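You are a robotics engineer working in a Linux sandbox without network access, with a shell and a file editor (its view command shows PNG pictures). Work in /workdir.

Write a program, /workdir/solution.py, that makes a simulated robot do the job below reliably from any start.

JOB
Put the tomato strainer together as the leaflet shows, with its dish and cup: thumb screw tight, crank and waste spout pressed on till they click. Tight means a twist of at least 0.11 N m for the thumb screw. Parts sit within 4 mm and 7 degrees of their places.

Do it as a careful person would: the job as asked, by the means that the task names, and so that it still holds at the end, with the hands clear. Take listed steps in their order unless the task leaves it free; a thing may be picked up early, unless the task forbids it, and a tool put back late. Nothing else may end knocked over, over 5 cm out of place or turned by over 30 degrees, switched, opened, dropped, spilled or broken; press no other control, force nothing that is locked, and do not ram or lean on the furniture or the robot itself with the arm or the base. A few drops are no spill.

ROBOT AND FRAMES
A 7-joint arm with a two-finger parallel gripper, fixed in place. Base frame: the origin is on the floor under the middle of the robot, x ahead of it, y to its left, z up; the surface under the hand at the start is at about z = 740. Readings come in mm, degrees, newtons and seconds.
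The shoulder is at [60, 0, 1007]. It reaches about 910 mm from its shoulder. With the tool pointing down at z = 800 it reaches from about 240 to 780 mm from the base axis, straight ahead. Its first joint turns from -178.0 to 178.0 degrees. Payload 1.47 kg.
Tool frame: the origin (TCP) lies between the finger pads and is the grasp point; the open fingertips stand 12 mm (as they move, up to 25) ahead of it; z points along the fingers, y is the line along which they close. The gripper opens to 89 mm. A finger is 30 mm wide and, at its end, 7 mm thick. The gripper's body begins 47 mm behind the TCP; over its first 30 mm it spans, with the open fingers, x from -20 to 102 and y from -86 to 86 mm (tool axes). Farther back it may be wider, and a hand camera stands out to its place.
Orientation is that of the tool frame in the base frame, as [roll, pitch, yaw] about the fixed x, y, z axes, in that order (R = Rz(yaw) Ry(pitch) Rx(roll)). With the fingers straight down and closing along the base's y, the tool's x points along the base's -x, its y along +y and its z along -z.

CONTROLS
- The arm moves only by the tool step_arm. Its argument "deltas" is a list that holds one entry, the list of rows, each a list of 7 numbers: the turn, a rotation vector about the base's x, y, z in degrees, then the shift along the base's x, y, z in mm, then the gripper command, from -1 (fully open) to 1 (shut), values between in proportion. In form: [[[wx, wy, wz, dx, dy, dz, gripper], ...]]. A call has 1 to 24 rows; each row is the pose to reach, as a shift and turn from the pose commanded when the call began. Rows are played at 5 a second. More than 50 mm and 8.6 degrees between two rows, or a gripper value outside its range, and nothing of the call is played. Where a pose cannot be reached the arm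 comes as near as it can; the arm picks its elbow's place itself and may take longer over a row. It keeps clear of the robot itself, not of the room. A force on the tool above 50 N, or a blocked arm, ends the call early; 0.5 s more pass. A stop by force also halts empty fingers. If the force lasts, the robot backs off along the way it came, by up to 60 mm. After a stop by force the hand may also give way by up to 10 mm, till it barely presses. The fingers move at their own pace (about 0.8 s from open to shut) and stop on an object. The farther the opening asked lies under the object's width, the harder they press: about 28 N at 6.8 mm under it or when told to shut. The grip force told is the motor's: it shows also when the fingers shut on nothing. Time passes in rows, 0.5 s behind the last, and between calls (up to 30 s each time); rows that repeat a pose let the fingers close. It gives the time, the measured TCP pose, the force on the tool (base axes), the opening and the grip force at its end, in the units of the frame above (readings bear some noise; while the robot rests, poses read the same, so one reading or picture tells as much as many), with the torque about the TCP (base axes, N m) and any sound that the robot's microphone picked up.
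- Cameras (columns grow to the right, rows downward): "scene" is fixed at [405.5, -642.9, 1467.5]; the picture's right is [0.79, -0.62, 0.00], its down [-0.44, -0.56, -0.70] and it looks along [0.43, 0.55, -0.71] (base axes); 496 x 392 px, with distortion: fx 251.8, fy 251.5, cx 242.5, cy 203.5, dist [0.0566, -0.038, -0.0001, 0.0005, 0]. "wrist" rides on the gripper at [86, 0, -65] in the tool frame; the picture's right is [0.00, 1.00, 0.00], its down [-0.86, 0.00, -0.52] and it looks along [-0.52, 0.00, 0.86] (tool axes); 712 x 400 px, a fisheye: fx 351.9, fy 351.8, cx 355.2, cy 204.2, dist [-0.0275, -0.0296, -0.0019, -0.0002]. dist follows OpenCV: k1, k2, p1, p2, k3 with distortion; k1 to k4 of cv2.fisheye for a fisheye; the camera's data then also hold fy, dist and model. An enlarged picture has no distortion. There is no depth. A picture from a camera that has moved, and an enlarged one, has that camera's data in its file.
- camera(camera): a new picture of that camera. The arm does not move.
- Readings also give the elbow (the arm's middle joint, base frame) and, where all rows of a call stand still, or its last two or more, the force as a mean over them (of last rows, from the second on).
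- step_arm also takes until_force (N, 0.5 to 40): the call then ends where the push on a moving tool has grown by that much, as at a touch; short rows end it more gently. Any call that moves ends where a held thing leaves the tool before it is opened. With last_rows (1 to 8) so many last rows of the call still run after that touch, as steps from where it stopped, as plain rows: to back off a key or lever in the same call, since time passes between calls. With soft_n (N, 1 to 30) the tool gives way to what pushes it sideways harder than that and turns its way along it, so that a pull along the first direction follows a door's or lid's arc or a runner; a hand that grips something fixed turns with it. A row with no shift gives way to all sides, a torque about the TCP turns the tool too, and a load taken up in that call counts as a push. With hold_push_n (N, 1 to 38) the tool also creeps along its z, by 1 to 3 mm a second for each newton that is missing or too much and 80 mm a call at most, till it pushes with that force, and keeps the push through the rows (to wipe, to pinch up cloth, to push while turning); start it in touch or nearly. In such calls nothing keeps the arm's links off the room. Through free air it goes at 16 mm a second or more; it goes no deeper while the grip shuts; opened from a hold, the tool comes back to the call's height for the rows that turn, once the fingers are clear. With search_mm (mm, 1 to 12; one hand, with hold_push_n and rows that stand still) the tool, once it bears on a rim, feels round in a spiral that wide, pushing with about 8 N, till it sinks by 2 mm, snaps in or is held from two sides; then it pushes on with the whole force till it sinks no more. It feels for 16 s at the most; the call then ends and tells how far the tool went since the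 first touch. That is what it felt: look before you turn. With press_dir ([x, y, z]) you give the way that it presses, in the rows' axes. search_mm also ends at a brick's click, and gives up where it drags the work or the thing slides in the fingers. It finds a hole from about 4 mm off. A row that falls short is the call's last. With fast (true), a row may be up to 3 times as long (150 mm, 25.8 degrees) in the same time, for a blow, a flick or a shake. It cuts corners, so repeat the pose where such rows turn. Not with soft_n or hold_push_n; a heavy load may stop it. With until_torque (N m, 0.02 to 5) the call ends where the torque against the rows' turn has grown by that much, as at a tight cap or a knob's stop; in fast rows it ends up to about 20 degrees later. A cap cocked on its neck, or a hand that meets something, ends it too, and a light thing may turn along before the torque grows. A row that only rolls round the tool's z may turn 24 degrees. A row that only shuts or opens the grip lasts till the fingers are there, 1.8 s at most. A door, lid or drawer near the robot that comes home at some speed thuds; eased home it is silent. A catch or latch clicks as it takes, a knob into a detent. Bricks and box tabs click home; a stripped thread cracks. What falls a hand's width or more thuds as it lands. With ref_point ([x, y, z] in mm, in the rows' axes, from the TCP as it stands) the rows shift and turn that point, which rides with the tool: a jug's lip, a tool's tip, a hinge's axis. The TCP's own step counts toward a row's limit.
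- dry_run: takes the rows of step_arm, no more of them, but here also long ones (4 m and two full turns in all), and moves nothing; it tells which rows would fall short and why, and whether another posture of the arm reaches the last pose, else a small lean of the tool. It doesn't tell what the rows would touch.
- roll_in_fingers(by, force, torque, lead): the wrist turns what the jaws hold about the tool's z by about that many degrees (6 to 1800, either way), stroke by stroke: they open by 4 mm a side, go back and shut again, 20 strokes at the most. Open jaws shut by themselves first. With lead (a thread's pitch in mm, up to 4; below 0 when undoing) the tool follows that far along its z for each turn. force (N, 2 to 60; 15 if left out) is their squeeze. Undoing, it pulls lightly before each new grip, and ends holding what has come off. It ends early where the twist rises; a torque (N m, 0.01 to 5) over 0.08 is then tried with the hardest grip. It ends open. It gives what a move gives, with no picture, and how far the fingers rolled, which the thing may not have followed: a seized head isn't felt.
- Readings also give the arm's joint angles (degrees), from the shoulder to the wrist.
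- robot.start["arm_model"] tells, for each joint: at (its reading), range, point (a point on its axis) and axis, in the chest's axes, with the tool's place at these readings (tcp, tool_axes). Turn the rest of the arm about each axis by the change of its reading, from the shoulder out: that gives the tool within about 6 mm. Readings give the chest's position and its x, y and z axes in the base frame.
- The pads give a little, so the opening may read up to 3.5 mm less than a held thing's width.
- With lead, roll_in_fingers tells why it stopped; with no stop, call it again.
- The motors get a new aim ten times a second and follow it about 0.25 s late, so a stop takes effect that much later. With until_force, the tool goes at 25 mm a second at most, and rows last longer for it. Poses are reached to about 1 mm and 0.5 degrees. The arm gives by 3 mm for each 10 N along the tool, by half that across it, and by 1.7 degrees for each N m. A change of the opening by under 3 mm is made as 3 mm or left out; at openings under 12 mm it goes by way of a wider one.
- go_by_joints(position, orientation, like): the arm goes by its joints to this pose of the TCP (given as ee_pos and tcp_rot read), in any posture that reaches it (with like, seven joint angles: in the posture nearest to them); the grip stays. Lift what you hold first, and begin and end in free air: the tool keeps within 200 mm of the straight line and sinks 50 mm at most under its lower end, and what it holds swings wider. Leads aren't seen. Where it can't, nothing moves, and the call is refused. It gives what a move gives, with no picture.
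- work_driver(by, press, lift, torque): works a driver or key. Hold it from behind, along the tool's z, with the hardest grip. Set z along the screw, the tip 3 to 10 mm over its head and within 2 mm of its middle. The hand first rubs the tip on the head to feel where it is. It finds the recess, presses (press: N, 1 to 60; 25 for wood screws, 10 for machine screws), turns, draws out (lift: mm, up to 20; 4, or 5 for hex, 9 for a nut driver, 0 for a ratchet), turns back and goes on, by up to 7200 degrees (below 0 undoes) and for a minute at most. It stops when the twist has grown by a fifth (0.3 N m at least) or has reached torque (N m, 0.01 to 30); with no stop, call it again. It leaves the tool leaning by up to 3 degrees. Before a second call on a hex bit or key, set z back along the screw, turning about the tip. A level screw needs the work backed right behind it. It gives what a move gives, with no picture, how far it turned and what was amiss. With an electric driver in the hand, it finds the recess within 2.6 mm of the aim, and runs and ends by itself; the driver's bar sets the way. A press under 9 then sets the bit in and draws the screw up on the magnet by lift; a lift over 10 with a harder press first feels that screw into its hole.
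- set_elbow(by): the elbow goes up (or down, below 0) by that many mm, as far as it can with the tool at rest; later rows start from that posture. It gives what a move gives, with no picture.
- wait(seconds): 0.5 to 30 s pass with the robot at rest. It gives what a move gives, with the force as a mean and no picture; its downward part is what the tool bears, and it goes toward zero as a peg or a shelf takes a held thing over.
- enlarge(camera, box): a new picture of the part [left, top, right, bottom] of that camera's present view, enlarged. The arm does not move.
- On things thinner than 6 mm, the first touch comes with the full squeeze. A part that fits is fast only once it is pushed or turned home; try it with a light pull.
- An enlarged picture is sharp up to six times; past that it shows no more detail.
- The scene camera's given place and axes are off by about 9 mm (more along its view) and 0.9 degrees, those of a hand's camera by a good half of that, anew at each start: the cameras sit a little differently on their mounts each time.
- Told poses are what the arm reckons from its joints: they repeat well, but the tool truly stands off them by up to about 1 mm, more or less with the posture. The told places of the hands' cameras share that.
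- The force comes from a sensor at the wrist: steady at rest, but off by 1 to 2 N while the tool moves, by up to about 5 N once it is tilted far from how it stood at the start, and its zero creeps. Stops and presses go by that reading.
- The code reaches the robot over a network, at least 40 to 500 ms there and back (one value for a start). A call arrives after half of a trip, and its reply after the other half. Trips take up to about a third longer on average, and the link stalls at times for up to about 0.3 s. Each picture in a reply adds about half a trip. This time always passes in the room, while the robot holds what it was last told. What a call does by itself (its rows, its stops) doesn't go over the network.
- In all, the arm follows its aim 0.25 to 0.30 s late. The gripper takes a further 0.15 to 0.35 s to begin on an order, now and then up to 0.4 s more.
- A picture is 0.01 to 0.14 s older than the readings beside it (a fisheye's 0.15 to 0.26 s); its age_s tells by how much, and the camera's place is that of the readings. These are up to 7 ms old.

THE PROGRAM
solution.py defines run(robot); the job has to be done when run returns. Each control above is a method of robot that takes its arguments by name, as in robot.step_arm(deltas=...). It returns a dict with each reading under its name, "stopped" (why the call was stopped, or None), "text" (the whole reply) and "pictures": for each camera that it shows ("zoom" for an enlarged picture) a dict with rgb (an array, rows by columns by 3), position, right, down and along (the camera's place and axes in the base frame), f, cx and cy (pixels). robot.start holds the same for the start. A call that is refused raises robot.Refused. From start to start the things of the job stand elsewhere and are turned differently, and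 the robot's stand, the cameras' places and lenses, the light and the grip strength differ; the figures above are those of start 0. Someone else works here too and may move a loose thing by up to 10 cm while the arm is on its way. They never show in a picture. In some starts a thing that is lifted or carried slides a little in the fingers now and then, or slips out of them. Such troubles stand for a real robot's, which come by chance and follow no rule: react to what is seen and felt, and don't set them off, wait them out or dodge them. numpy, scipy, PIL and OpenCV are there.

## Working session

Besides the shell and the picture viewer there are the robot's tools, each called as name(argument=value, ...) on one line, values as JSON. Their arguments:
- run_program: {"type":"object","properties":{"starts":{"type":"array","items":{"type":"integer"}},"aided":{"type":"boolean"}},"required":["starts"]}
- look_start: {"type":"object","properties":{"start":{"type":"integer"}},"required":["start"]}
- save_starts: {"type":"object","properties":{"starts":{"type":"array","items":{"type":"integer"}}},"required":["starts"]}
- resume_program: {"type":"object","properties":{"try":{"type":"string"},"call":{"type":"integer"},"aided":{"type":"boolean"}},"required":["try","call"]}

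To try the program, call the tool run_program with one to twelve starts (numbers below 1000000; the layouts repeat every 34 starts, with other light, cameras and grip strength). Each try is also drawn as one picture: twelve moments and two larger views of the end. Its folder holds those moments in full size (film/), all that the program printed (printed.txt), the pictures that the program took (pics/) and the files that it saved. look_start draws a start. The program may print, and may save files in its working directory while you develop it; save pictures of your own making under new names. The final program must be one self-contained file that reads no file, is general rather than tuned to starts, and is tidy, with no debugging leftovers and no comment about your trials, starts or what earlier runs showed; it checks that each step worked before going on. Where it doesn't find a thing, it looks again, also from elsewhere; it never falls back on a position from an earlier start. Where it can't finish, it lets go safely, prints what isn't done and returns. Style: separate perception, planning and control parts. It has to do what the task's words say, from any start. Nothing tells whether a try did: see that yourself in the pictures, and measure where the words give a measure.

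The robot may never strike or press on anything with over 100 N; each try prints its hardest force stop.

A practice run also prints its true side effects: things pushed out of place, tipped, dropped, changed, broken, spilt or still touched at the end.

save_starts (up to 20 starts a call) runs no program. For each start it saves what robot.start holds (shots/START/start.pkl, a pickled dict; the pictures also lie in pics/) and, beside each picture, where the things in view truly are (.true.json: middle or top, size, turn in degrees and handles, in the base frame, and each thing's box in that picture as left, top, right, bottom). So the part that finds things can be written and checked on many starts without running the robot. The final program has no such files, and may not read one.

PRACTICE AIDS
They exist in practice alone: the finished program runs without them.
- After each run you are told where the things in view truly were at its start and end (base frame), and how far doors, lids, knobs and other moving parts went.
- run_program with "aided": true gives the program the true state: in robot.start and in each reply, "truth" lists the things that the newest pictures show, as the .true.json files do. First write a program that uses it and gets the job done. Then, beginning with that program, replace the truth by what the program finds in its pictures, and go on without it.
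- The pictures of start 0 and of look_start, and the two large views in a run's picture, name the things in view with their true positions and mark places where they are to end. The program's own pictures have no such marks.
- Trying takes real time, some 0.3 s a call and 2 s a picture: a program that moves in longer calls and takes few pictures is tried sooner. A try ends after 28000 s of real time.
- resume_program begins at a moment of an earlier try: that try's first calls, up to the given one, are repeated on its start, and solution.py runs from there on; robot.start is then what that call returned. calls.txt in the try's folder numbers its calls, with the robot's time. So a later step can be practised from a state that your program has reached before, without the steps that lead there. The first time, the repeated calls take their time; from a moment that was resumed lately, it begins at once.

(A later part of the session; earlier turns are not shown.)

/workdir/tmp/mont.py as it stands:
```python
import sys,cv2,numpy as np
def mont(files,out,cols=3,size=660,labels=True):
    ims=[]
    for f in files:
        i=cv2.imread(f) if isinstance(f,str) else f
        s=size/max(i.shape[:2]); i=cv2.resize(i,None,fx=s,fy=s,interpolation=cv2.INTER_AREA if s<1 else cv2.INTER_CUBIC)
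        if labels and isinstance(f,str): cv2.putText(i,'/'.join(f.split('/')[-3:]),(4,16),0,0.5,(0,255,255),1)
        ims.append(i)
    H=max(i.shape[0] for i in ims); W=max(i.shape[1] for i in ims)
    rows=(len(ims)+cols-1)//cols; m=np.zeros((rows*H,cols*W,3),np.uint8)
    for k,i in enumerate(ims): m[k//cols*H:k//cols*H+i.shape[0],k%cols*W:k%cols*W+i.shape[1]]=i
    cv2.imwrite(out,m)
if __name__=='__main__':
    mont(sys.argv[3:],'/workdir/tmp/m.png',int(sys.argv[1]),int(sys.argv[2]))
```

run_program(starts=[4,1], aided=true)

```text
start 4: the program ran to its end; ended at 539 s after 235 calls; force stops 0; side effects: none; picture: runs/018_start4/film.png
truly, at the start (base frame, mm): pulp dish middle [590.0, -169.0, 761.0], turned 41.0 degrees; skins cup middle [770.0, 188.0, 766.0], turned -144.0 degrees; strainer auger middle [453.0, 62.0, 787.0], turned -89.0 degrees; strainer screen middle [458.0, -152.0, 786.0], turned -89.0 degrees; shaft bushing middle [450.0, 220.0, 786.0], turned -89.0 degrees; strainer hopper middle [752.0, 476.0, 784.0], turned -121.0 degrees; strainer plunger middle [451.0, 639.0, 804.0], turned -140.0 degrees; thumb screw middle [583.0, 385.0, 752.0], turned 13.0 degrees; strainer crank middle [463.0, 337.0, 751.0], turned 166.0 degrees; waste spout middle [461.0, -277.0, 786.0], turned -115.0 degrees; drying rest middle [456.0, -34.0, 763.0], turned -89.0 degrees
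truly, at the end (base frame, mm): pulp dish middle [590.0, -169.0, 761.0], turned 41.0 degrees; skins cup middle [770.0, 188.0, 766.0], turned -144.0 degrees; strainer auger middle [620.0, 178.0, 844.0], turned 0.0 degrees; strainer screen middle [620.0, 114.0, 843.0], turned 26.0 degrees; shaft bushing middle [582.0, 317.0, 750.0], turned 36.0 degrees; strainer hopper middle [752.0, 476.0, 784.0], turned -121.0 degrees; strainer plunger middle [451.0, 639.0, 804.0], turned -140.0 degrees; thumb screw middle [620.0, 157.0, 888.0], turned 138.0 degrees; strainer crank middle [622.0, 309.0, 810.0], turned 180.0 degrees; waste spout middle [617.0, 25.0, 776.0], turned 37.0 degrees; drying rest middle [457.0, -34.0, 763.0], turned -89.0 degrees; tomato strainer leaflet middle [880.0, -187.0, 873.0], turned -75.0 degrees
2, -0.08, -0.01] gap 35.7 25.6 
in2 st [186.7  -0.6 115.3] [179.6, 3.1, -90.9] F [-1.0, -16.1, 1.1] T [-0.01, -0.07, -0.06] gap 35.7 26.0 
in0 st [186.3  -0.2 114.7] [179.9, 3.2, -90.9] F [-5.1, -26.4, 4.0] T [0.09, 0.06, 0.1] gap 35.7 26.0 
in-2 st [170.1   0.7 114.3] [-179.8, 2.2, -89.7] F [-1.7, -21.1, 2.5] T [-0.42, -0.06, 0.02] gap 35.7 25.9 
in-4 st [170.3   0.2 114.3] [-179.9, 3.1, -90.3] F [0.5, -17.7, 1.0] T [-0.42, -0.11, -0.01] gap 35.7 25.8 
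in-6 st [170.3   0.1 114.2] [-179.9, 3.2, -90.2] F [0.7, -16.5, 1.1] T [-0.41, -0.1, -0.01] gap 35.7 25.8 
in-8 st [170.2   0.2 114.8] [-179.8, 3.1, -90.3] F [1.1, -17.8, 0.3] T [-0.39, -0.11, -0.02] gap 35.7 26.1 
in-10 st [170.3   0.1 114.4] [-179.8, 3.3, -90.1] F [1.3, -21.2, 0.5] T [-0.41, -0.09, -0.02] gap 35.7 26.1 
in-12 st [170.2   0.2 114.8] [179.8, 3.2, -90.8] F [1.8, -26.8, 1.1] T [-0.42, -0.16, 0.02] gap 35.7 26.1 
left [-7.    0.42  0.33]
inhand spout change [ 1.73  0.06  0.49 -0.25 -2.61 -0.84] agree 0.41
released st [170.7   0.1 114.6] [179.8, 3.3, -90.8] F [-0.3, 0.1, 0.0] T [-0.01, -0.05, 0.0] gap 54.0 0.0 
look spout at [615.95  52.61 836.93] moved [-4.13  1.86 -0.93] ang 1.4 agree 0.20
in stand [141.57  -4.75  99.37  73.01  74.88  67.22]
SAVED spout clock 538.7
Traceback (most recent call last):
  File "solution.py", line 1079, in pick
    a=s.arm; G=grasp(s.room.places[n]); s.go(G@pose((0,0,-hover)))
                                        ~~~~^^^^^^^^^^^^^^^^^^^^^^
  File "solution.py", line 1030, in go
    if way is None: raise RuntimeError(f'no route {six(T)} {s.room.clearance(T,s.arm.gap)} {s.room.clearance(s.arm.tool,s.arm.gap)}')
                    ^^^^^^^^^^^^^^^^^^^^^^^^^^^^^^^^^^^^^^^^^^^^^^^^^^^^^^^^^^^^^^^^^^^^^^^^^^^^^^^^^^^^^^^^^^^^^^^^^^^^^^^^^^^^^^^^^
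RuntimeError: no route [783.29 429.31 906.89 172.89  50.1    0.  ] -40.0 30.91201225719272
FAILED do_hopper
Traceback (most recent call last):
  File "solution.py", line 1079, in pick
    a=s.arm; G=grasp(s.room.places[n]); s.go(G@pose((0,0,-hover)))
                                        ~~~~^^^^^^^^^^^^^^^^^^^^^^
  File "solution.py", line 1030, in go
    if way is None: raise RuntimeError(f'no route {six(T)} {s.room.clearance(T,s.arm.gap)} {s.room.clearance(s.arm.tool,s.arm.gap)}')
                    ^^^^^^^^^^^^^^^^^^^^^^^^^^^^^^^^^^^^^^^^^^^^^^^^^^^^^^^^^^^^^^^^^^^^^^^^^^^^^^^^^^^^^^^^^^^^^^^^^^^^^^^^^^^^^^^^^
RuntimeError: no route [450.41 640.75 944.21 159.74  82.97   0.  ] -40.0 30.91201225719272
FAILED do_plunger

start 1: the program ran to its end; ended at 392 s after 247 calls; force stops 0; side effects: strainer plunger is still touched; picture: runs/018_start1/film.png
truly, at the start (base frame, mm): pulp dish middle [576.0, -297.0, 761.0], turned 93.0 degrees; skins cup middle [706.0, -237.0, 766.0], turned 78.0 degrees; strainer auger middle [468.0, 41.0, 787.0], turned -91.0 degrees; strainer screen middle [464.0, -172.0, 786.0], turned -91.0 degrees; shaft bushing middle [470.0, 199.0, 786.0], turned -91.0 degrees; strainer hopper middle [847.0, 288.0, 784.0], turned -150.0 degrees; strainer plunger middle [650.0, 327.0, 804.0], turned -28.0 degrees; thumb screw middle [530.0, 590.0, 752.0], turned 23.0 degrees; strainer crank middle [487.0, 284.0, 751.0], turned -175.0 degrees; waste spout middle [462.0, -297.0, 786.0], turned -117.0 degrees; drying rest middle [466.0, -55.0, 763.0], turned -91.0 degrees
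truly, at the end (base frame, mm): pulp dish middle [576.0, -297.0, 761.0], turned 93.0 degrees; skins cup middle [706.0, -237.0, 766.0], turned 78.0 degrees; strainer auger middle [670.0, 95.0, 842.0], turned -100.0 degrees; strainer screen middle [671.0, 32.0, 837.0], turned 17.0 degrees; shaft bushing middle [579.0, 168.0, 750.0], turned -33.0 degrees; strainer hopper middle [847.0, 288.0, 784.0], turned -150.0 degrees; strainer plunger middle [651.0, 330.0, 915.0], turned -30.0 degrees; thumb screw middle [601.0, 578.0, 753.0], turned 71.0 degrees; strainer crank middle [640.0, 268.0, 751.0], turned -175.0 degrees; waste spout middle [671.0, -16.0, 864.0], turned 155.0 degrees; peg block middle [500.0, 472.0, 752.0], turned -90.0 degrees
 1.5 115.5] [-179.5, 2.5, -89.7] F [-0.3, -0.7, -0.9] T [0.02, -0.03, 0.0] gap 34.6 25.5 
in-8 st [170.2   0.7 115.5] [179.8, 2.6, -89.7] F [0.0, -1.6, -0.3] T [0.01, -0.02, 0.0] gap 34.6 25.4 
in-10 st [166.2   0.4 115.2] [179.8, 2.6, -89.2] F [0.4, -1.4, -0.4] T [0.02, 0.01, -0.01] gap 34.6 25.0 
in-12 st [165.9   0.8 115. ] [-179.9, 2.8, -89.7] F [-0.4, -1.4, -0.4] T [0.03, 0.01, 0.02] gap 34.6 25.3 
left [-11.51   0.13  -0.34]
inhand spout change [ 3.04  0.01 -5.43 -0.02  7.04  0.16] agree 0.13
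released st [166.    0.9 115.6] [-179.9, 2.8, -89.7] F [-0.2, -0.3, -0.1] T [0.04, -0.03, 0.0] gap 53.6 0.0 
look spout at [668.77   0.21 851.36] moved [-2.28 -0.9   7.25] ang 4.5 agree 0.38
in stand [144.4   -2.22 111.24  67.99  71.1   70.73]
SAVED spout clock 372.7
Traceback (most recent call last):
  File "solution.py", line 1079, in pick
    a=s.arm; G=grasp(s.room.places[n]); s.go(G@pose((0,0,-hover)))
                                        ~~~~^^^^^^^^^^^^^^^^^^^^^^
  File "solution.py", line 1030, in go
    if way is None: raise RuntimeError(f'no route {six(T)} {s.room.clearance(T,s.arm.gap)} {s.room.clearance(s.arm.tool,s.arm.gap)}')
                    ^^^^^^^^^^^^^^^^^^^^^^^^^^^^^^^^^^^^^^^^^^^^^^^^^^^^^^^^^^^^^^^^^^^^^^^^^^^^^^^^^^^^^^^^^^^^^^^^^^^^^^^^^^^^^^^^^
RuntimeError: no route [866.26 235.05 906.89 177.59  29.33   0.  ] -40.0 23.09994445943608
FAILED do_hopper
look plunger at [651.38 329.63 804.49] moved [1.61 1.3  0.24] ang 0.1 agree 0.96
down st [-160.6  -18.6  134.1] [-179.9, -0.4, 26.8] F [-0.1, -0.1, 0.1] T [0.01, -0.01, 0.0] gap 56.2 0.1 
grip st [-160.6  -18.6  134.1] [-179.9, -0.3, 26.8] F [-0.2, -0.1, 0.2] T [0.03, 0.0, 0.01] gap 31.2 27.0 
lifted st [-160.5  -19.1  244.4] [-179.9, -0.3, 26.8] F [0.1, -0.1, -0.4] T [0.01, 0.01, -0.01] gap 31.2 26.6 
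inhand plunger change [ 0.47 -0.58 -0.47 -0.45 -0.19  0.06] agree 0.88
Traceback (most recent call last):
  File "solution.py", line 1223, in do_plunger
    L.go(shifted(T,Z*110)); tidy(L); H=L.inhand(); T=L.spin_to('plunger',S@pose((0,0,138.8)),tool_axes(15))
    ~~~~^^^^^^^^^^^^^^^^^^
  File "solution.py", line 1030, in go
    if way is None: raise RuntimeError(f'no route {six(T)} {s.room.clearance(T,s.arm.gap)} {s.room.clearance(s.arm.tool,s.arm.gap)}')
                    ^^^^^^^^^^^^^^^^^^^^^^^^^^^^^^^^^^^^^^^^^^^^^^^^^^^^^^^^^^^^^^^^^^^^^^^^^^^^^^^^^^^^^^^^^^^^^^^^^^^^^^^^^^^^^^^^^
RuntimeError: no route [ 669.72  169.45 1122.56 -177.87  -23.46   -0.82] -40.0 40.0
FAILED do_plunger
```

```bash
cd /workdir && sed -n '/screw dir/,$p' runs/018_start4/printed.txt | cut -c1-420 | grep -v '^  ' | head -90
```

```text
screw dir [-0.96 -0.29  0.  ]
[(-16.32022368582396, 45, 1, 135, np.float64(2.453219698123746)), (-15.240249264067229, 45, 1, 90, np.float64(12.371218092995143)), (-14.639479158554138, 45, 1, 255, np.float64(12.023247190957798)), (-13.89073963056236, 45, 1, 210, np.float64(12.386142336817706)), (-13.752196298038953, 45, 1, 270, np.float64(12.3862343276374)), (-13.42856643995749, 45, 1, 300, np.float64(13.043783881150205))]
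look screw at [584.22 384.6  752.37] moved [-0.45 -0.13  0.37] ang 4.9 agree 0.83
down st [-161.4  -54.5   30.2] [179.9, -44.9, 12.0] F [-0.9, -0.7, -0.7] T [0.06, -0.13, 0.07] gap 44.1 0.0 
grip st [-161.4  -54.7   30.6] [-179.6, -45.3, 11.7] F [-0.9, -0.5, 0.7] T [0.03, -0.16, 0.04] gap 24.9 25.6 
lifted st [-161.4  -54.7   80.4] [-179.6, -45.3, 11.7] F [-0.8, -0.9, -0.3] T [0.07, -0.07, 0.09] gap 24.9 25.9 
inhand screw change [ 1.4   0.11 -1.43 -0.66 -0.67 -0.11] agree 0.89
[28.9, 10.6, 2.1, 106.1, -49.7, 62.0, -79.9]
restand [-0.06 -0.32 -0.03  0.   -0.   -0.  ] 0.82
inhand screw change [-1.31 -0.08  1.06  0.27 -0.64  0.22] agree 0.76
above st [ 50.6 -13.  188.1] [179.8, 43.1, 134.6] F [-1.2, -1.6, 0.0] T [0.17, -0.09, 0.14] gap 24.9 25.9 
in-18 st [ 50.3 -12.5 172.4] [-179.8, 43.2, 135.1] F [-0.6, -2.4, 0.4] T [0.14, -0.11, 0.13] gap 24.9 25.9 stopped in row 21: the force on the tool changed by as much as was asked; the commanded pose now lies on the row's line, as far along as the tool got
left [-0.01  0.48 -9.84]
inhand screw change [ 1.02  0.01 -0.34  0.06 -0.34 -0.1 ] agree 0.69
released st [ 50.3 -12.5 172.4] [-179.8, 43.1, 135.1] F [-1.2, -1.6, 0.3] T [0.18, -0.09, 0.14] gap 50.4 0.1 
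look screw at [619.23 156.86 893.98] moved [-0.64  0.15  0.16] ang 0.3 agree 0.88
in stand [ 62.31  -0.73 134.82  -0.16  -0.12 135.58]
SAVED screw_stood clock 199.9
look screw at [620.09 155.32 897.96] moved [ 0.86 -1.55  3.98] ang 10.0 agree 0.78
at screw st [ 63.    0.5 189.9] [179.9, 0.0, -89.9] F [-0.1, 0.2, 0.0] T [-0.02, -0.01, 0.0] gap 39.6 0.0 
SAVED at_screw clock 215.1
rolled st [ 62.4  -0.2 188.2] [179.8, 0.6, -90.4] F [-0.1, 0.0, 0.0] T [0.0, -0.02, 0.01] gap 36.0 0.0 
266.3 ['mean force: [-0.08, -0.01, -0.12]', 'fingers rolled: 720.0', 'strokes: 5'] ['stopped', 'text', 'clock', 'ee_pos', 'tcp_rot', 'ft_force', 'mean force', 'wrist_torque', 'finger_gap', 'finger_force', 'joint angles', 'elbow', 'chest position', 'chest axes', 'fingers rolled', 'strokes', 'pictures'] [{'name': 'thumb screw', 'centre': [620.0, 157.0, 892.0], 'size': [25.0, 25.0, 38.0], 'yaw': 135.0, 'tilt': 0, 'foot_
rolled st [ 62.5   0.1 186.2] [179.5, 0.4, -90.2] F [-0.3, 0.0, -0.5] T [0.0, -0.04, 0.01] gap 36.0 0.1 
317.9 ['mean force: [-0.36, -0.02, -0.38]', 'fingers rolled: 720.0', 'strokes: 5']  [{'name': 'thumb screw', 'centre': [620.0, 157.0, 890.0], 'size': [25.0, 25.0, 38.0], 'yaw': 136.0, 'tilt': 0, 'foot_top_z': [871.0, 909.0]}]
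rolled st [ 63.3   0.4 184.7] [-179.9, 0.7, -30.9] F [-0.2, 0.0, 0.0] T [0.01, -0.03, 0.01] gap 36.3 0.1 the twist at the wrist rose to the torque asked for
377.2 ['mean force: [-0.26, 0.13, 0.03]', 'fingers rolled: 674.0', 'strokes: 6', 'stopped: the twist at the wrist rose to the torque asked for']  [{'name': 'thumb screw', 'centre': [620.0, 157.0, 888.0], 'size': [25.0, 25.0, 38.0], 'yaw': 138.0, 'tilt': 0, 'foot_top_z': [869.0, 907.0]}]
look screw at [622.91 155.   902.9 ] moved [ 2.83 -0.32  4.94] ang 7.0 agree 0.42
in stand [ 60.2    0.23 144.27  10.29  14.29 134.32]
SAVED tight clock 381.1
look bushing at [450.28 219.27 786.34] moved [ 0.72 -1.19  0.34] ang 9.9 agree 0.88
down st [ -17.3 -170.4   66.2] [179.6, 0.0, 91.1] F [-0.2, 0.0, -0.2] T [0.01, -0.02, 0.0] gap 50.4 0.0 
grip st [ -17.2 -170.6   66. ] [179.6, 0.0, 91.1] F [-0.1, 0.0, 0.0] T [0.01, 0.0, 0.0] gap 24.9 25.6 
lifted st [ -17.1 -170.1  115.8] [179.6, 0.0, 91.1] F [-0.4, 0.0, 0.0] T [0.01, -0.05, 0.01] gap 24.9 25.5 
inhand bushing change [-1.14  0.02  2.02 -0.1   0.14 -0.04] agree 0.46
restand [ 0.19 -0.06 -0.35 -0.   -0.   -0.  ] 0.70
inhand bushing change [-0.6  -0.07  0.36  0.4   0.4  -0.45] agree 0.46
front st [-106.5    0.2  126.6] [180.0, 0.6, 89.3] F [-0.4, -0.2, -0.2] T [0.02, -0.05, 0.01] gap 24.9 26.0 
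in34 st [-94.4   0.2 126. ] [180.0, 0.5, 89.3] F [-0.5, 1.0, -0.2] T [0.0, -0.05, 0.0] gap 24.9 25.7 
in12 st [-92.8  -0.1 126.4] [179.8, 0.1, 89.3] F [-0.5, -0.1, -0.8] T [0.02, -0.07, 0.01] gap 30.9 26.2 stopped in row 4: the force on the tool changed by as much as was asked; the commanded pose now lies on the row's line, as far along as the tool got
left [-32.5   -0.39  -0.2 ]
inhand bushing change [ 1.56  0.11 -1.49 -0.69 -0.37  0.72] agree 0.89
released st [-93.   -0.1 126.5] [-179.7, 0.3, 88.9] F [-0.1, 0.0, -0.1] T [0.01, 0.0, -0.01] gap 45.6 0.0  heard: thud
look bushing at [620.63 295.13 847.53] moved [0.44 0.58 1.44] ang 0.6 agree 0.27
in stand [-65.79  -0.03 107.71  68.41 -69.75 -69.8 ]
SAVED bushing clock 422.5
look crank at [463.07 336.27 751.16] moved [-0.34 -1.43  0.16] ang 0.7 agree 0.85
down st [-103.4 -163.7   26.8] [-179.6, -0.1, -14.3] F [-0.4, -0.1, -0.1] T [0.03, -0.05, 0.01] gap 23.7 0.1 
grip st [-103.4 -163.7   26.9] [-179.6, -0.1, -14.3] F [-0.2, 0.0, -0.3] T [0.01, -0.02, 0.01] gap 6.9 25.7 
lifted st [-102.9 -163.8   77.1] [-179.6, -0.1, -14.3] F [-0.4, 0.1, -1.0] T [-0.01, -0.04, 0.0] gap 6.9 25.5 
inhand crank change [-0.26  0.25  0.24  0.46 -0.35  0.21] agree 0.87
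restand [-0.02 -0.19 -0.24 -0.   -0.   -0.  ] 0.78
inhand crank change [ 0.23  0.21 -0.19 -0.17  0.06 -0.26] agree 0.92
front st [-99.3  31.3 120.2] [179.8, -0.4, -0.4] F [-0.6, -0.1, -1.0] T [0.02, -0.07, 0.01] gap 6.9 25.9 
SAVED crank_front clock 452.8
in14 st [-90.1  31.2 120.2] [-179.9, -0.1, -0.1] F [-0.4, -0.2, -0.8] T [0.02, -0.04, 0.01] gap 6.9 26.3 
in8 st [-84.2  31.4 119.8] [-179.9, -0.1, -0.1] F [-0.4, -0.4, -1.0] T [0.06, -0.04, 0.01] gap 6.9 25.4 
in4 st [-79.1  31.5 121.1] [180.0, 0.4, -0.1] F [-0.1, 0.3, -0.8] T [-0.05, -0.01, 0.01] gap 6.9 25.9 
in2 st [-78.3  31.5 120.5] [-179.9, -0.2, -0.1] F [-0.4, 0.2, -0.8] T [-0.05, -0.05, 0.0] gap 6.9 25.7 
in0 st [-75.5  31.2 119.9] [-179.9, -0.1, -0.1] F [-0.4, 0.1, -1.1] T [-0.03, -0.03, 0.0] gap 6.9 25.4 
in-2 st [-74.5  31.2 120.2] [179.6, -0.2, -0.6] F [-0.3, 1.7, -1.1] T [-0.01, -0.03, -0.04] gap 6.9 25.5 
in-4 st [-73.5  30.7 120.9] [-179.9, 0.2, 0.0] F [0.2, 3.9, -1.6] T [0.06, -0.05, -0.04] gap 6.9 25.6 
in-6 st [-73.1  30.8 120.9] [-179.7, 0.2, 0.0] F [0.4, 7.8, -1.6] T [0.11, -0.06, -0.15] gap 6.9 25.7 
in-8 st [-72.8  30.5 120.5] [-179.6, -0.3, 0.0] F [1.1, 13.6, -1.8] T [0.12, -0.14, -0.22] gap 6.9 26.1 
left [ 3.03 -0.8   0.15]
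inhand crank change [ 0.12 -0.07 -0.18 -0.48  0.28 -0.09] agree 0.92
released st [-73.   30.9 120.1] [-179.7, -0.5, -0.3] F [-0.2, 0.0, -0.3] T [0.0, -0.02, 0.01] gap 24.0 0.0 
look crank at [654.13 305.47 844.67] moved [ 0.27 -0.33 -0.06] ang 2.9 agree 0.40
in stand [  3.26   1.95  -1.89   2.1    2.08 -94.96]
SAVED crank clock 478.9
look spout at [ 462.49 -276.85  786.25] moved [-0.33 -0.3   0.25] ang 1.3 agree 0.87
down st [ 497.9 -157.1   61.7] [179.6, 0.0, -88.4] F [-0.7, 0.0, -0.4] T [0.01, -0.1, 0.01] gap 55.5 0.0 
grip st [ 498.  -156.8   62.5] [179.7, -0.1, -88.5] F [-1.5, 0.7, 1.7] T [-0.06, -0.06, -0.04] gap 35.7 26.0 
lifted st [ 497.7 -157.5  111.8] [179.8, -0.1, -88.4] F [-0.2, 0.0, -0.4] T [0.0, -0.03, 0.0] gap 35.7 25.4 
inhand spout change [ 0.06  0.03  0.06 -0.12 -0.1  -0.07] agree 0.85
inhand spout change [-0.08 -0.01  0.04  0.04 -0.01 -0.  ] agree 0.85
look screen at [620.23 112.54 842.17] moved [-0.45 -0.66 -1.02] ang 1.5 agree 0.27
screen in stand [-0.52  0.21  1.58  2.91  2.57 90.45]
front st [197.    0.2 114.6] [-179.9, 3.2, -90.0] F [-0.5, 0.2, -0.4] T [-0.03, -0.07, 0.01] gap 35.7 25.9 
SAVED spout_front clock 509.6
in8 st [186.9  -0.1 114.3] [-179.8, 3.2, -90.1] F [-0.3, -2.5, 0.3] T [0.01, -0.06, -0.01] gap 35.7 25.8 
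in4 st [186.8  -0.2 115.1] [-179.8, 3.1, -90.5] F [-1.9, -9.1, 1.0] T [0.02, -0.08, -0.01] gap 35.7 25.6 
in2 st [186.7  -0.6 115.3] [179.6, 3.1, -90.9] F [-1.0, -16.1, 1.1] T [-0.01, -0.07, -0.06] gap 35.7 26.0 
in0 st [186.3  -0.2 114.7] [179.9, 3.2, -90.9] F [-5.1, -26.4, 4.0] T [0.09, 0.06, 0.1] gap 35.7 26.0 
in-2 st [170.1   0.7 114.3] [-179.8, 2.2, -89.7] F [-1.7, -21.1, 2.5] T [-0.42, -0.06, 0.02] gap 35.7 25.9 
in-4 st [170.3   0.2 114.3] [-179.9, 3.1, -90.3] F [0.5, -17.7, 1.0] T [-0.42, -0.11, -0.01] gap 35.7 25.8 
in-6 st [170.3   0.1 114.2] [-179.9, 3.2, -90.2] F [0.7, -16.5, 1.1] T [-0.41, -0.1, -0.01] gap 35.7 25.8 
in-8 st [170.2   0.2 114.8] [-179.8, 3.1, -90.3] F [1.1, -17.8, 0.3] T [-0.39, -0.11, -0.02] gap 35.7 26.1 
in-10 st [170.3   0.1 114.4] [-179.8, 3.3, -90.1] F [1.3, -21.2, 0.5] T [-0.41, -0.09, -0.02] gap 35.7 26.1 
in-12 st [170.2   0.2 114.8] [179.8, 3.2, -90.8] F [1.8, -26.8, 1.1] T [-0.42, -0.16, 0.02] gap 35.7 26.1 
```

```bash
cd /workdir && sed -n '/screw dir/,$p' runs/018_start1/printed.txt | cut -c1-420 | grep -v '^  ' | head -64
```

```text
screw dir [-0.93 -0.36  0.  ]
[(-8.197142108669762, 45, 1, 285, np.float64(12.027066692020469)), (-8.130127551439976, 30, -1, 180, np.float64(5.639452187751615)), (-7.6768200018027, 30, -1, 195, np.float64(9.54746850293735)), (-7.042762494026434, 45, 1, 120, np.float64(4.387896354921647)), (-6.52856508306132, 45, 1, 270, np.float64(12.385986062517999)), (-5.635271594913583, 30, -1, 255, np.float64(10.073356855205468))]
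look screw at [530.52 590.18 752.17] moved [-1.4  -1.24  0.17] ang 0.7 agree 0.84
down st [-413.7 -157.3   29.6] [-179.9, -44.9, 22.4] F [0.0, 0.0, -0.1] T [0.0, -0.01, 0.01] gap 44.1 0.0 
grip st [-413.6 -157.3   29.6] [-179.9, -44.9, 22.4] F [0.1, -0.1, 0.0] T [0.01, 0.01, 0.02] gap 0.0 21.3 
lifted st [-413.1 -157.    79.8] [-179.9, -44.9, 22.4] F [0.0, -0.1, 0.0] T [0.01, 0.0, 0.01] gap 0.0 21.4 
inhand screw change [ 0.  0.  0.  0. -0. -0.] agree 0.00
[-9.2, 43.4, 3.1, 55.5, 39.6, 97.9, 68.2]
restand [-0.02 -0.14  0.14  0.    0.   -0.  ] 0.93
inhand screw change [ 0.2  -0.1   0.21  1.42  0.25 -0.72] agree 0.26
above st [ 79.6   4.5 189.3] [178.1, 44.8, -76.3] F [0.0, -0.5, 0.0] T [0.04, 0.01, 0.0] gap 0.0 21.4 
in-18 st [ 81.4   5.2 168.1] [178.8, 45.5, -76.3] F [-0.1, -0.9, 0.5] T [0.07, 0.0, -0.02] gap 0.0 21.3 stopped in row 6: the force on the tool changed by as much as was asked; the commanded pose now lies on the row's line, as far along as the tool got
left [  1.33   0.78 -15.31]
inhand screw change [ 0.37  0.03  0.09 -0.4   1.29  0.2 ] agree 0.23
released st [ 80.2   4.7 167.7] [178.8, 45.3, -76.2] F [-0.2, -0.5, 0.0] T [0.04, -0.02, -0.03] gap 49.8 0.0 
look screw at [671.03 104.43 883.89] moved [ 0.58 -0.42 -4.49] ang 5.7 agree 0.43
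in stand [ 66.66   2.69 124.71   6.89  -0.84 -75.65]
SAVED screw_stood clock 197.8
look screw at [669.99 106.15 888.68] moved [-1.04  1.72  4.79] ang 7.8 agree 0.15
at screw st [ 63.1  -0.8 179.8] [179.9, 0.1, -90.0] F [0.0, -0.2, 0.0] T [0.03, -0.01, 0.0] gap 39.5 0.0 
SAVED at_screw clock 207.1
rolled st [ 63.4  -0.6 179.8] [-180.0, -0.1, -90.1] F [0.0, -0.3, 0.0] T [0.04, 0.0, 0.0] gap 0.0 21.9 the jaws are shut, and hold nothing
209.9 ['mean force: [0.04, -0.26, -0.08]', 'fingers rolled: 0.0', 'strokes: 0', 'stopped: the jaws are shut, and hold nothing'] ['stopped', 'text', 'clock', 'ee_pos', 'tcp_rot', 'ft_force', 'mean force', 'wrist_torque', 'finger_gap', 'finger_force', 'joint angles', 'elbow', 'chest position', 'chest axes', 'fingers rolled', 'strokes', 'pictures'] [{'name': 'thumb screw', 'centre': [601.0, 578.0, 753.0], 'size': [25.0,
look screw at [670.66 102.16 900.51] moved [ 0.67 -3.99 11.83] ang 3.8 agree 0.15
in stand [ 65.31   3.09 141.63   2.03  10.32 -76.05]
SAVED tight clock 213.5
look bushing at [470.5  198.95 786.43] moved [ 0.38 -1.71  0.43] ang 1.3 agree 0.88
down st [ -46.2 -198.5   65.5] [-180.0, 0.1, 89.3] F [-0.1, -0.1, -0.1] T [0.01, -0.01, 0.0] gap 49.8 0.1 
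grip st [ -46.2 -198.5   65.7] [179.9, 0.1, 89.1] F [-0.1, -0.2, -0.1] T [0.03, -0.01, 0.0] gap 24.3 27.1 
lifted st [ -46.2 -198.4  115.8] [179.9, 0.1, 89.1] F [0.0, -0.3, -0.2] T [0.04, 0.0, 0.0] gap 24.3 26.9 
inhand bushing change [-0.96 -0.01  1.87  0.05 -0.09 -0.26] agree 0.48
restand [ 0.6   0.22 -0.22  0.   -0.   -0.  ] 0.67
inhand bushing change [-0.72 -0.05  0.51  0.29  0.27 -0.82] agree 0.46
front st [-106.1    1.2  126.4] [-179.9, 0.7, 89.1] F [0.0, 0.0, -0.1] T [-0.01, 0.0, 0.0] gap 24.3 26.4 
in34 st [-93.3   1.1 126.2] [-180.0, -0.1, 89.1] F [0.1, 0.0, -0.1] T [0.02, 0.01, 0.0] gap 24.3 26.6 
in12 st [-71.7   1.3 127. ] [-180.0, 0.6, 89.1] F [-0.3, 0.8, 0.6] T [-0.04, -0.05, 0.0] gap 24.3 26.9 
in-5 st [-58.6   1.  126.3] [179.9, 0.0, 89.1] F [1.4, 4.8, -0.8] T [0.09, -0.01, 0.07] gap 24.3 26.6 
left [ 0.87 -0.2  -0.08]
inhand bushing change [-0.82 -0.02  0.4   0.1   0.49 -0.53] agree 0.44
released st [-58.7   1.  126.4] [179.9, 0.0, 89.1] F [0.0, 0.0, -0.2] T [0.0, 0.0, 0.0] gap 46.4 0.1 
look bushing at [670.29 211.22 845.65] moved [0.07 2.01 1.54] ang 2.2 agree 0.89
in stand [-31.73  -0.07 105.85  69.25 -70.71 -69.15]
SAVED bushing clock 262.1
look crank at [486.89 284.46 751.01] moved [ 0.48 -1.41  0.01] ang 0.9 agree 0.92
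down st [-100.  -185.2   27.2] [179.9, 0.3, 5.7] F [-0.1, -0.1, 0.0] T [0.01, -0.02, 0.01] gap 24.3 0.0 
grip st [ -99.9 -185.2   27. ] [179.7, 0.2, 5.7] F [-0.1, 0.1, 0.0] T [0.03, -0.02, 0.01] gap 6.8 27.1 
lifted st [ -99.9 -185.1   76.6] [179.7, 0.2, 5.6] F [-0.1, -0.2, -0.8] T [0.02, -0.01, 0.0] gap 6.8 26.8 
inhand crank change [-0.43 -0.05  0.72  0.86 -0.73  0.26] agree 0.90
restand [ 0.28 -0.    0.09 -0.   -0.   -0.  ] 0.81
inhand crank change [-0.1   0.    0.08  0.29 -0.03  0.36] agree 0.90
front st [-99.2  31.4 122.2] [178.0, 0.1, 1.3] F [-0.1, -0.1, -0.6] T [0.0, -0.01, 0.0] gap 6.8 26.4 
SAVED crank_front clock 290.2
in14 st [-89.2  31.7 121.6] [178.5, 0.4, 1.2] F [-0.1, -0.3, -0.8] T [0.03, 0.0, 0.0] gap 6.8 26.3 
in8 st [-82.7  30.3 121.7] [178.7, 0.0, 1.3] F [-0.1, 0.1, -0.6] T [-0.03, 0.0, 0.0] gap 6.8 26.6 
in4 st [-79.6  31.9 121.7] [178.3, -0.3, 0.8] F [-0.1, -0.1, -0.7] T [0.01, -0.01, 0.0] gap 6.8 26.6 
in2 st [-76.6  31.6 121.6] [178.5, 0.4, 1.3] F [-0.2, 0.0, -0.8] T [-0.01, -0.02, 0.0] gap 6.8 27.2 
in0 st [-75.1  31.2 121.8] [178.4, 0.2, 1.0] F [-0.2, 0.1, -0.9] T [-0.03, -0.01, 0.0] gap 6.8 26.5 
in-2 st [-74.7  31.1 121.9] [178.5, 0.2, 0.9] F [0.5, 2.3, -0.6] T [0.07, -0.04, -0.07] gap 6.8 27.0 
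in-4 st [-74.1  30.8 122.6] [178.8, -0.3, 1.3] F [0.5, 5.7, -0.5] T [0.15, -0.01, -0.19] gap 6.8 26.8 
in-6 st [-73.7  31.1 122.6] [178.9, 0.0, 0.9] F [2.5, 11.5, -0.2] T [0.26, -0.05, -0.35] gap 6.8 27.0 
in-8 st [-73.5  30.8 122.9] [179.4, -0.2, 1.0] F [5.3, 19.3, -0.6] T [0.43, -0.09, -0.59] gap 7.2 27.2 
left [ 1.51 -0.47  1.17]
inhand crank change [-0.05 -0.08  0.16  0.4  -0.22  0.59] agree 0.88
released st [-73.4  30.3 122.8] [179.5, -0.1, 0.8] F [-0.1, 0.0, -0.2] T [0.0, -0.01, 0.0] gap 23.9 0.0 
```

View /workdir/runs/018_start4/film.png

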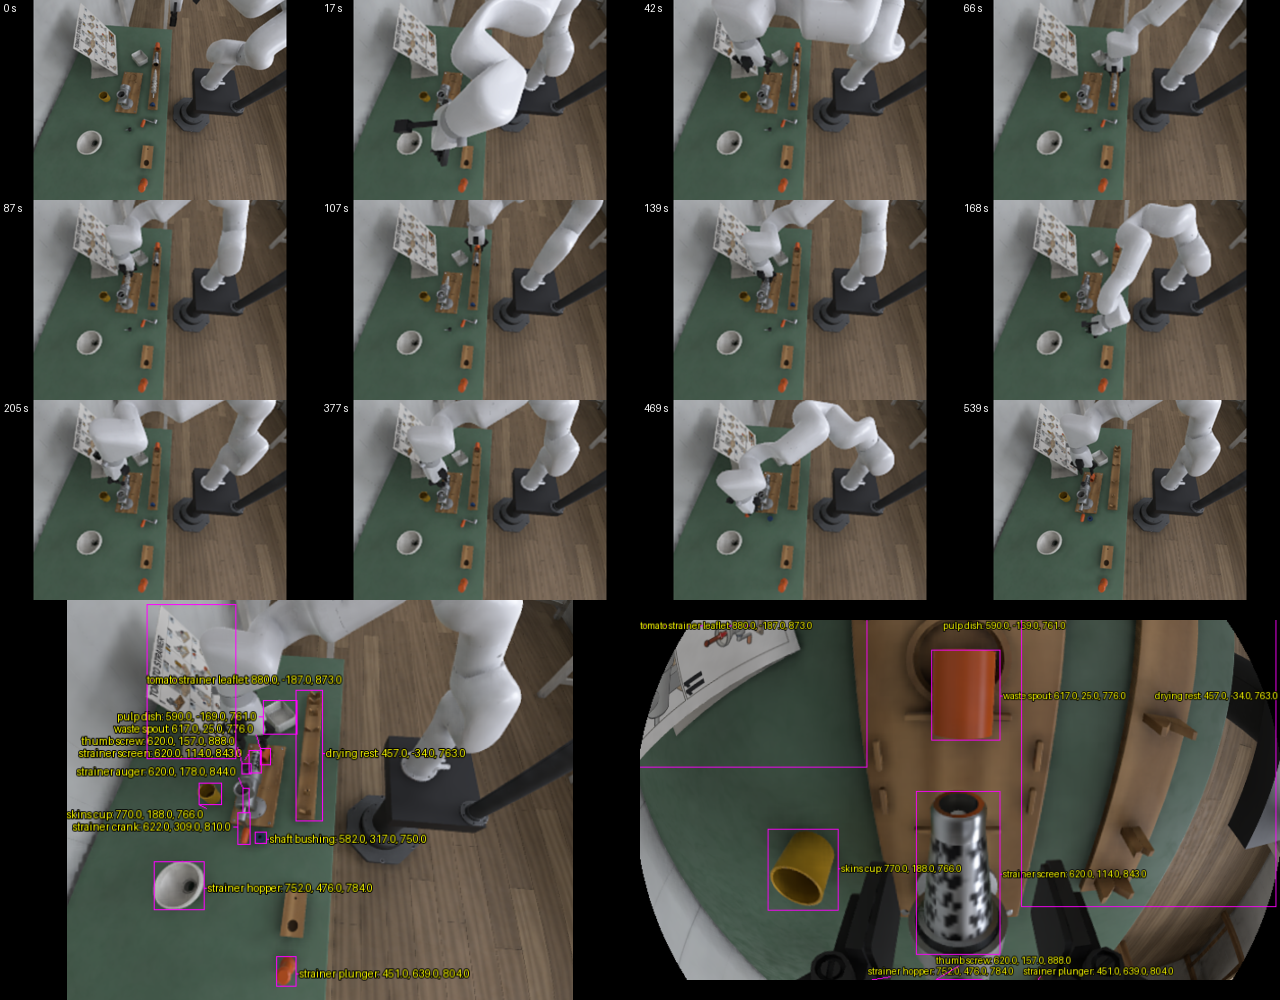

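```bash
cd /workdir && ls runs/018_start4/o*.png | tr '\n' ' '; python3 tmp/mont.py 4 400 runs/018_start4/o{18,19,20,22,24,26,28,29,30,33,34,35}_*.png
```

```text
runs/018_start4/o01_auger.png runs/018_start4/o02_held_auger.png runs/018_start4/o03_held_auger.png runs/018_start4/o04_auger.png runs/018_start4/o05_screen.png runs/018_start4/o06_held_screen.png runs/018_start4/o07_stand.png runs/018_start4/o08_held_screen.png runs/018_start4/o09_held_screen.png runs/018_start4/o10_screen.png runs/018_start4/o11_screw.png runs/018_start4/o12_held_screw.png runs/018_start4/o13_stand.png runs/018_start4/o14_held_screw.png runs/018_start4/o15_held_screw.png runs/018_start4/o16_screw.png runs/018_start4/o17_screw.png runs/018_start4/o18_screw.png runs/018_start4/o19_bushing.png runs/018_start4/o20_held_bushing.png runs/018_start4/o21_stand.png runs/018_start4/o22_held_bushing.png runs/018_start4/o23_held_bushing.png runs/018_start4/o24_bushing.png runs/018_start4/o25_crank.png runs/018_start4/o26_held_crank.png runs/018_start4/o27_stand.png runs/018_start4/o28_held_crank.png runs/018_start4/o29_held_crank.png runs/018_start4/o30_crank.png runs/018_start4/o31_spout.png runs/018_start4/o32_held_spout.png runs/018_start4/o33_held_spout.png runs/018_start4/o34_screen.png runs/018_start4/o35_held_spout.png runs/018_start4/o36_spout.png 
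```

View /workdir/tmp/m.png

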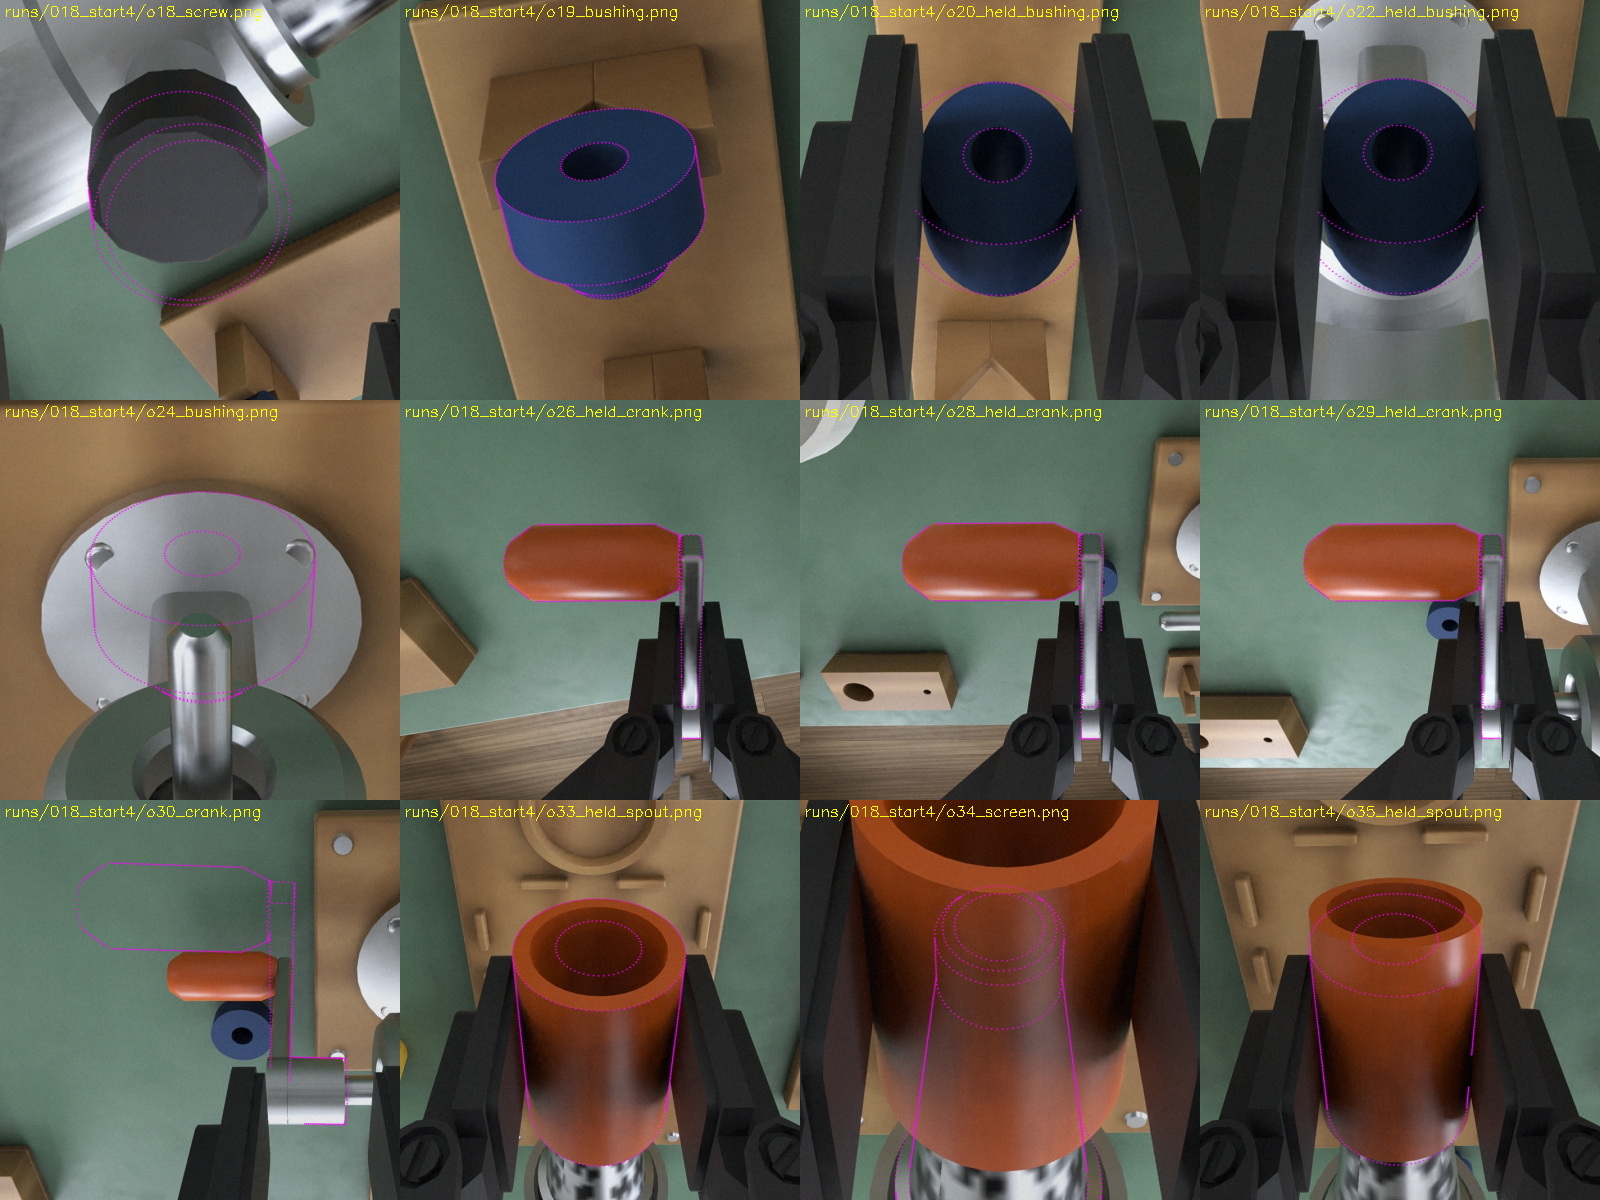

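```bash
cd /workdir && ls runs/00[2-8]*/ | head -120 | tr '\n' ' '; python3 tmp/mont.py 3 530 runs/018_start4/o31_spout.png runs/018_start4/o32_held_spout.png runs/018_start4/o36_spout.png  runs/018_start1/o31_spout.png runs/018_start1/o32_held_spout.png runs/018_start1/o11_screw.png
```

```text
runs/002_start0/: calls.txt film film.png pics printed.txt solution.py  runs/003_start0/: calls.txt film film.png pics printed.txt solution.py  runs/004_start0/: calls.txt film film.png pics printed.txt solution.py  runs/005_start0/: auger_top1.pkl auger_top1.png auger_top2.pkl auger_top2.png block_top.pkl block_top.png board_top.pkl board_top.png body_top.pkl body_top.png bush_top.pkl bush_top.png calls.txt crank_top.pkl crank_top.png cup_top.pkl cup_top.png dish_top.pkl dish_top.png film film.png hopper_top.pkl hopper_top.png pics plunger.pkl plunger.png printed.txt screen_top.pkl screen_top.png screw_top.pkl screw_top.png solution.py spout_top.pkl spout_top.png  runs/006_start0/: block_top.pkl block_top.png board_all.pkl board_all.png board_top.pkl board_top.png body_top.pkl body_top.png calls.txt crank_top.pkl crank_top.png cup_top.pkl cup_top.png dish_top.pkl dish_top.png film film.png hopper_top.pkl hopper_top.png pics printed.txt screw_top.pkl screw_top.png solution.py  runs/007_start0/: cal0.pkl cal0.png cal1.pkl cal1.png cal2.pkl cal2.png cal3.pkl cal3.png cal4.pkl cal4.png cal5.pkl cal5.png cal6.pkl cal6.png cal7.pkl cal7.png cal8.pkl cal8.png calls.txt crank_bore.pkl crank_bore.png cup_side.pkl cup_side.png dish_side.pkl dish_side.png film film.png hopper_side.pkl hopper_side.png mouth.pkl mouth.png mouth2.pkl mouth2.png 
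```

View /workdir/tmp/m.png

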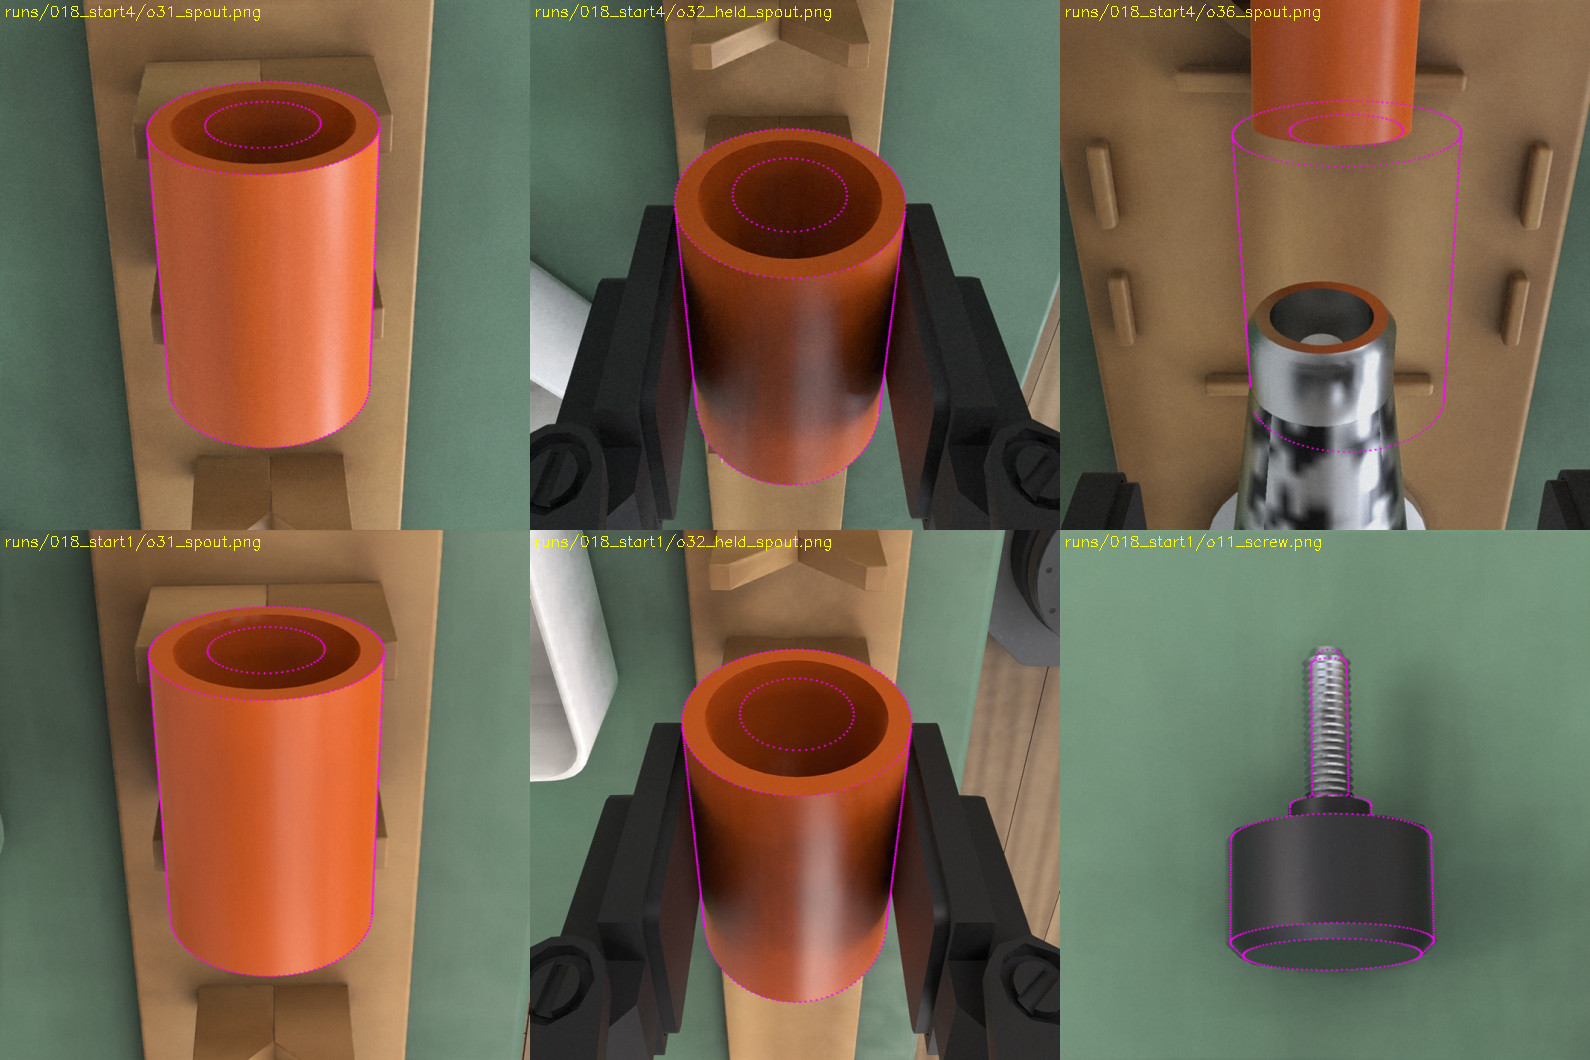

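```bash
cd /workdir && ls runs/00[5-8]*/*spout*.png runs/010*/*.png; ls runs/00[2-4]*/pics | head -60 | tr '\n' ' '
```

```text
runs/005_start0/spout_top.png
runs/007_start0/spout_in.png
runs/010_start0/film.png
runs/010_start0/o01_cal.png
runs/010_start0/o02_cal.png
runs/010_start0/o03_cal.png
runs/010_start0/o04_cal.png
runs/010_start0/o05_cal.png
runs/010_start0/o06_dish.png
runs/010_start0/o07_held_dish.png
runs/002_start0/pics: 000_scene.json 000_scene.png 000_wrist.json 000_wrist.png 001_zoom.json 001_zoom.png 002_zoom.json 002_zoom.png 003_zoom.json 003_zoom.png 004_zoom.json 004_zoom.png 005_zoom.json 005_zoom.png 006_zoom.json 006_zoom.png  runs/003_start0/pics: 000_scene.json 000_scene.png 000_wrist.json 000_wrist.png 002_wrist.json 002_wrist.png 004_wrist.json 004_wrist.png 005_scene.json 005_scene.png  runs/004_start0/pics: 000_scene.json 000_scene.png 000_wrist.json 000_wrist.png 002_wrist.json 002_wrist.png 003_zoom.json 003_zoom.png 004_zoom.json 004_zoom.png 005_zoom.json 005_zoom.png 006_zoom.json 006_zoom.png 007_zoom.json 007_zoom.png 008_zoom.json 008_zoom.png 009_zoom.json 009_zoom.png 011_zoom.json 011_zoom.png 012_zoom.json 012_zoom.png 013_zoom.json 013_zoom.png 014_zoom.json 014_zoom.png 015_zoom.json 
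```

```bash
cd /workdir && python3 tmp/mont.py 4 400 runs/005_start0/spout_top.png runs/007_start0/spout_in.png runs/004_start0/pics/00[2-9]_*.png runs/004_start0/pics/011_*.png runs/004_start0/pics/012_*.png
```

```text
(no output)
```

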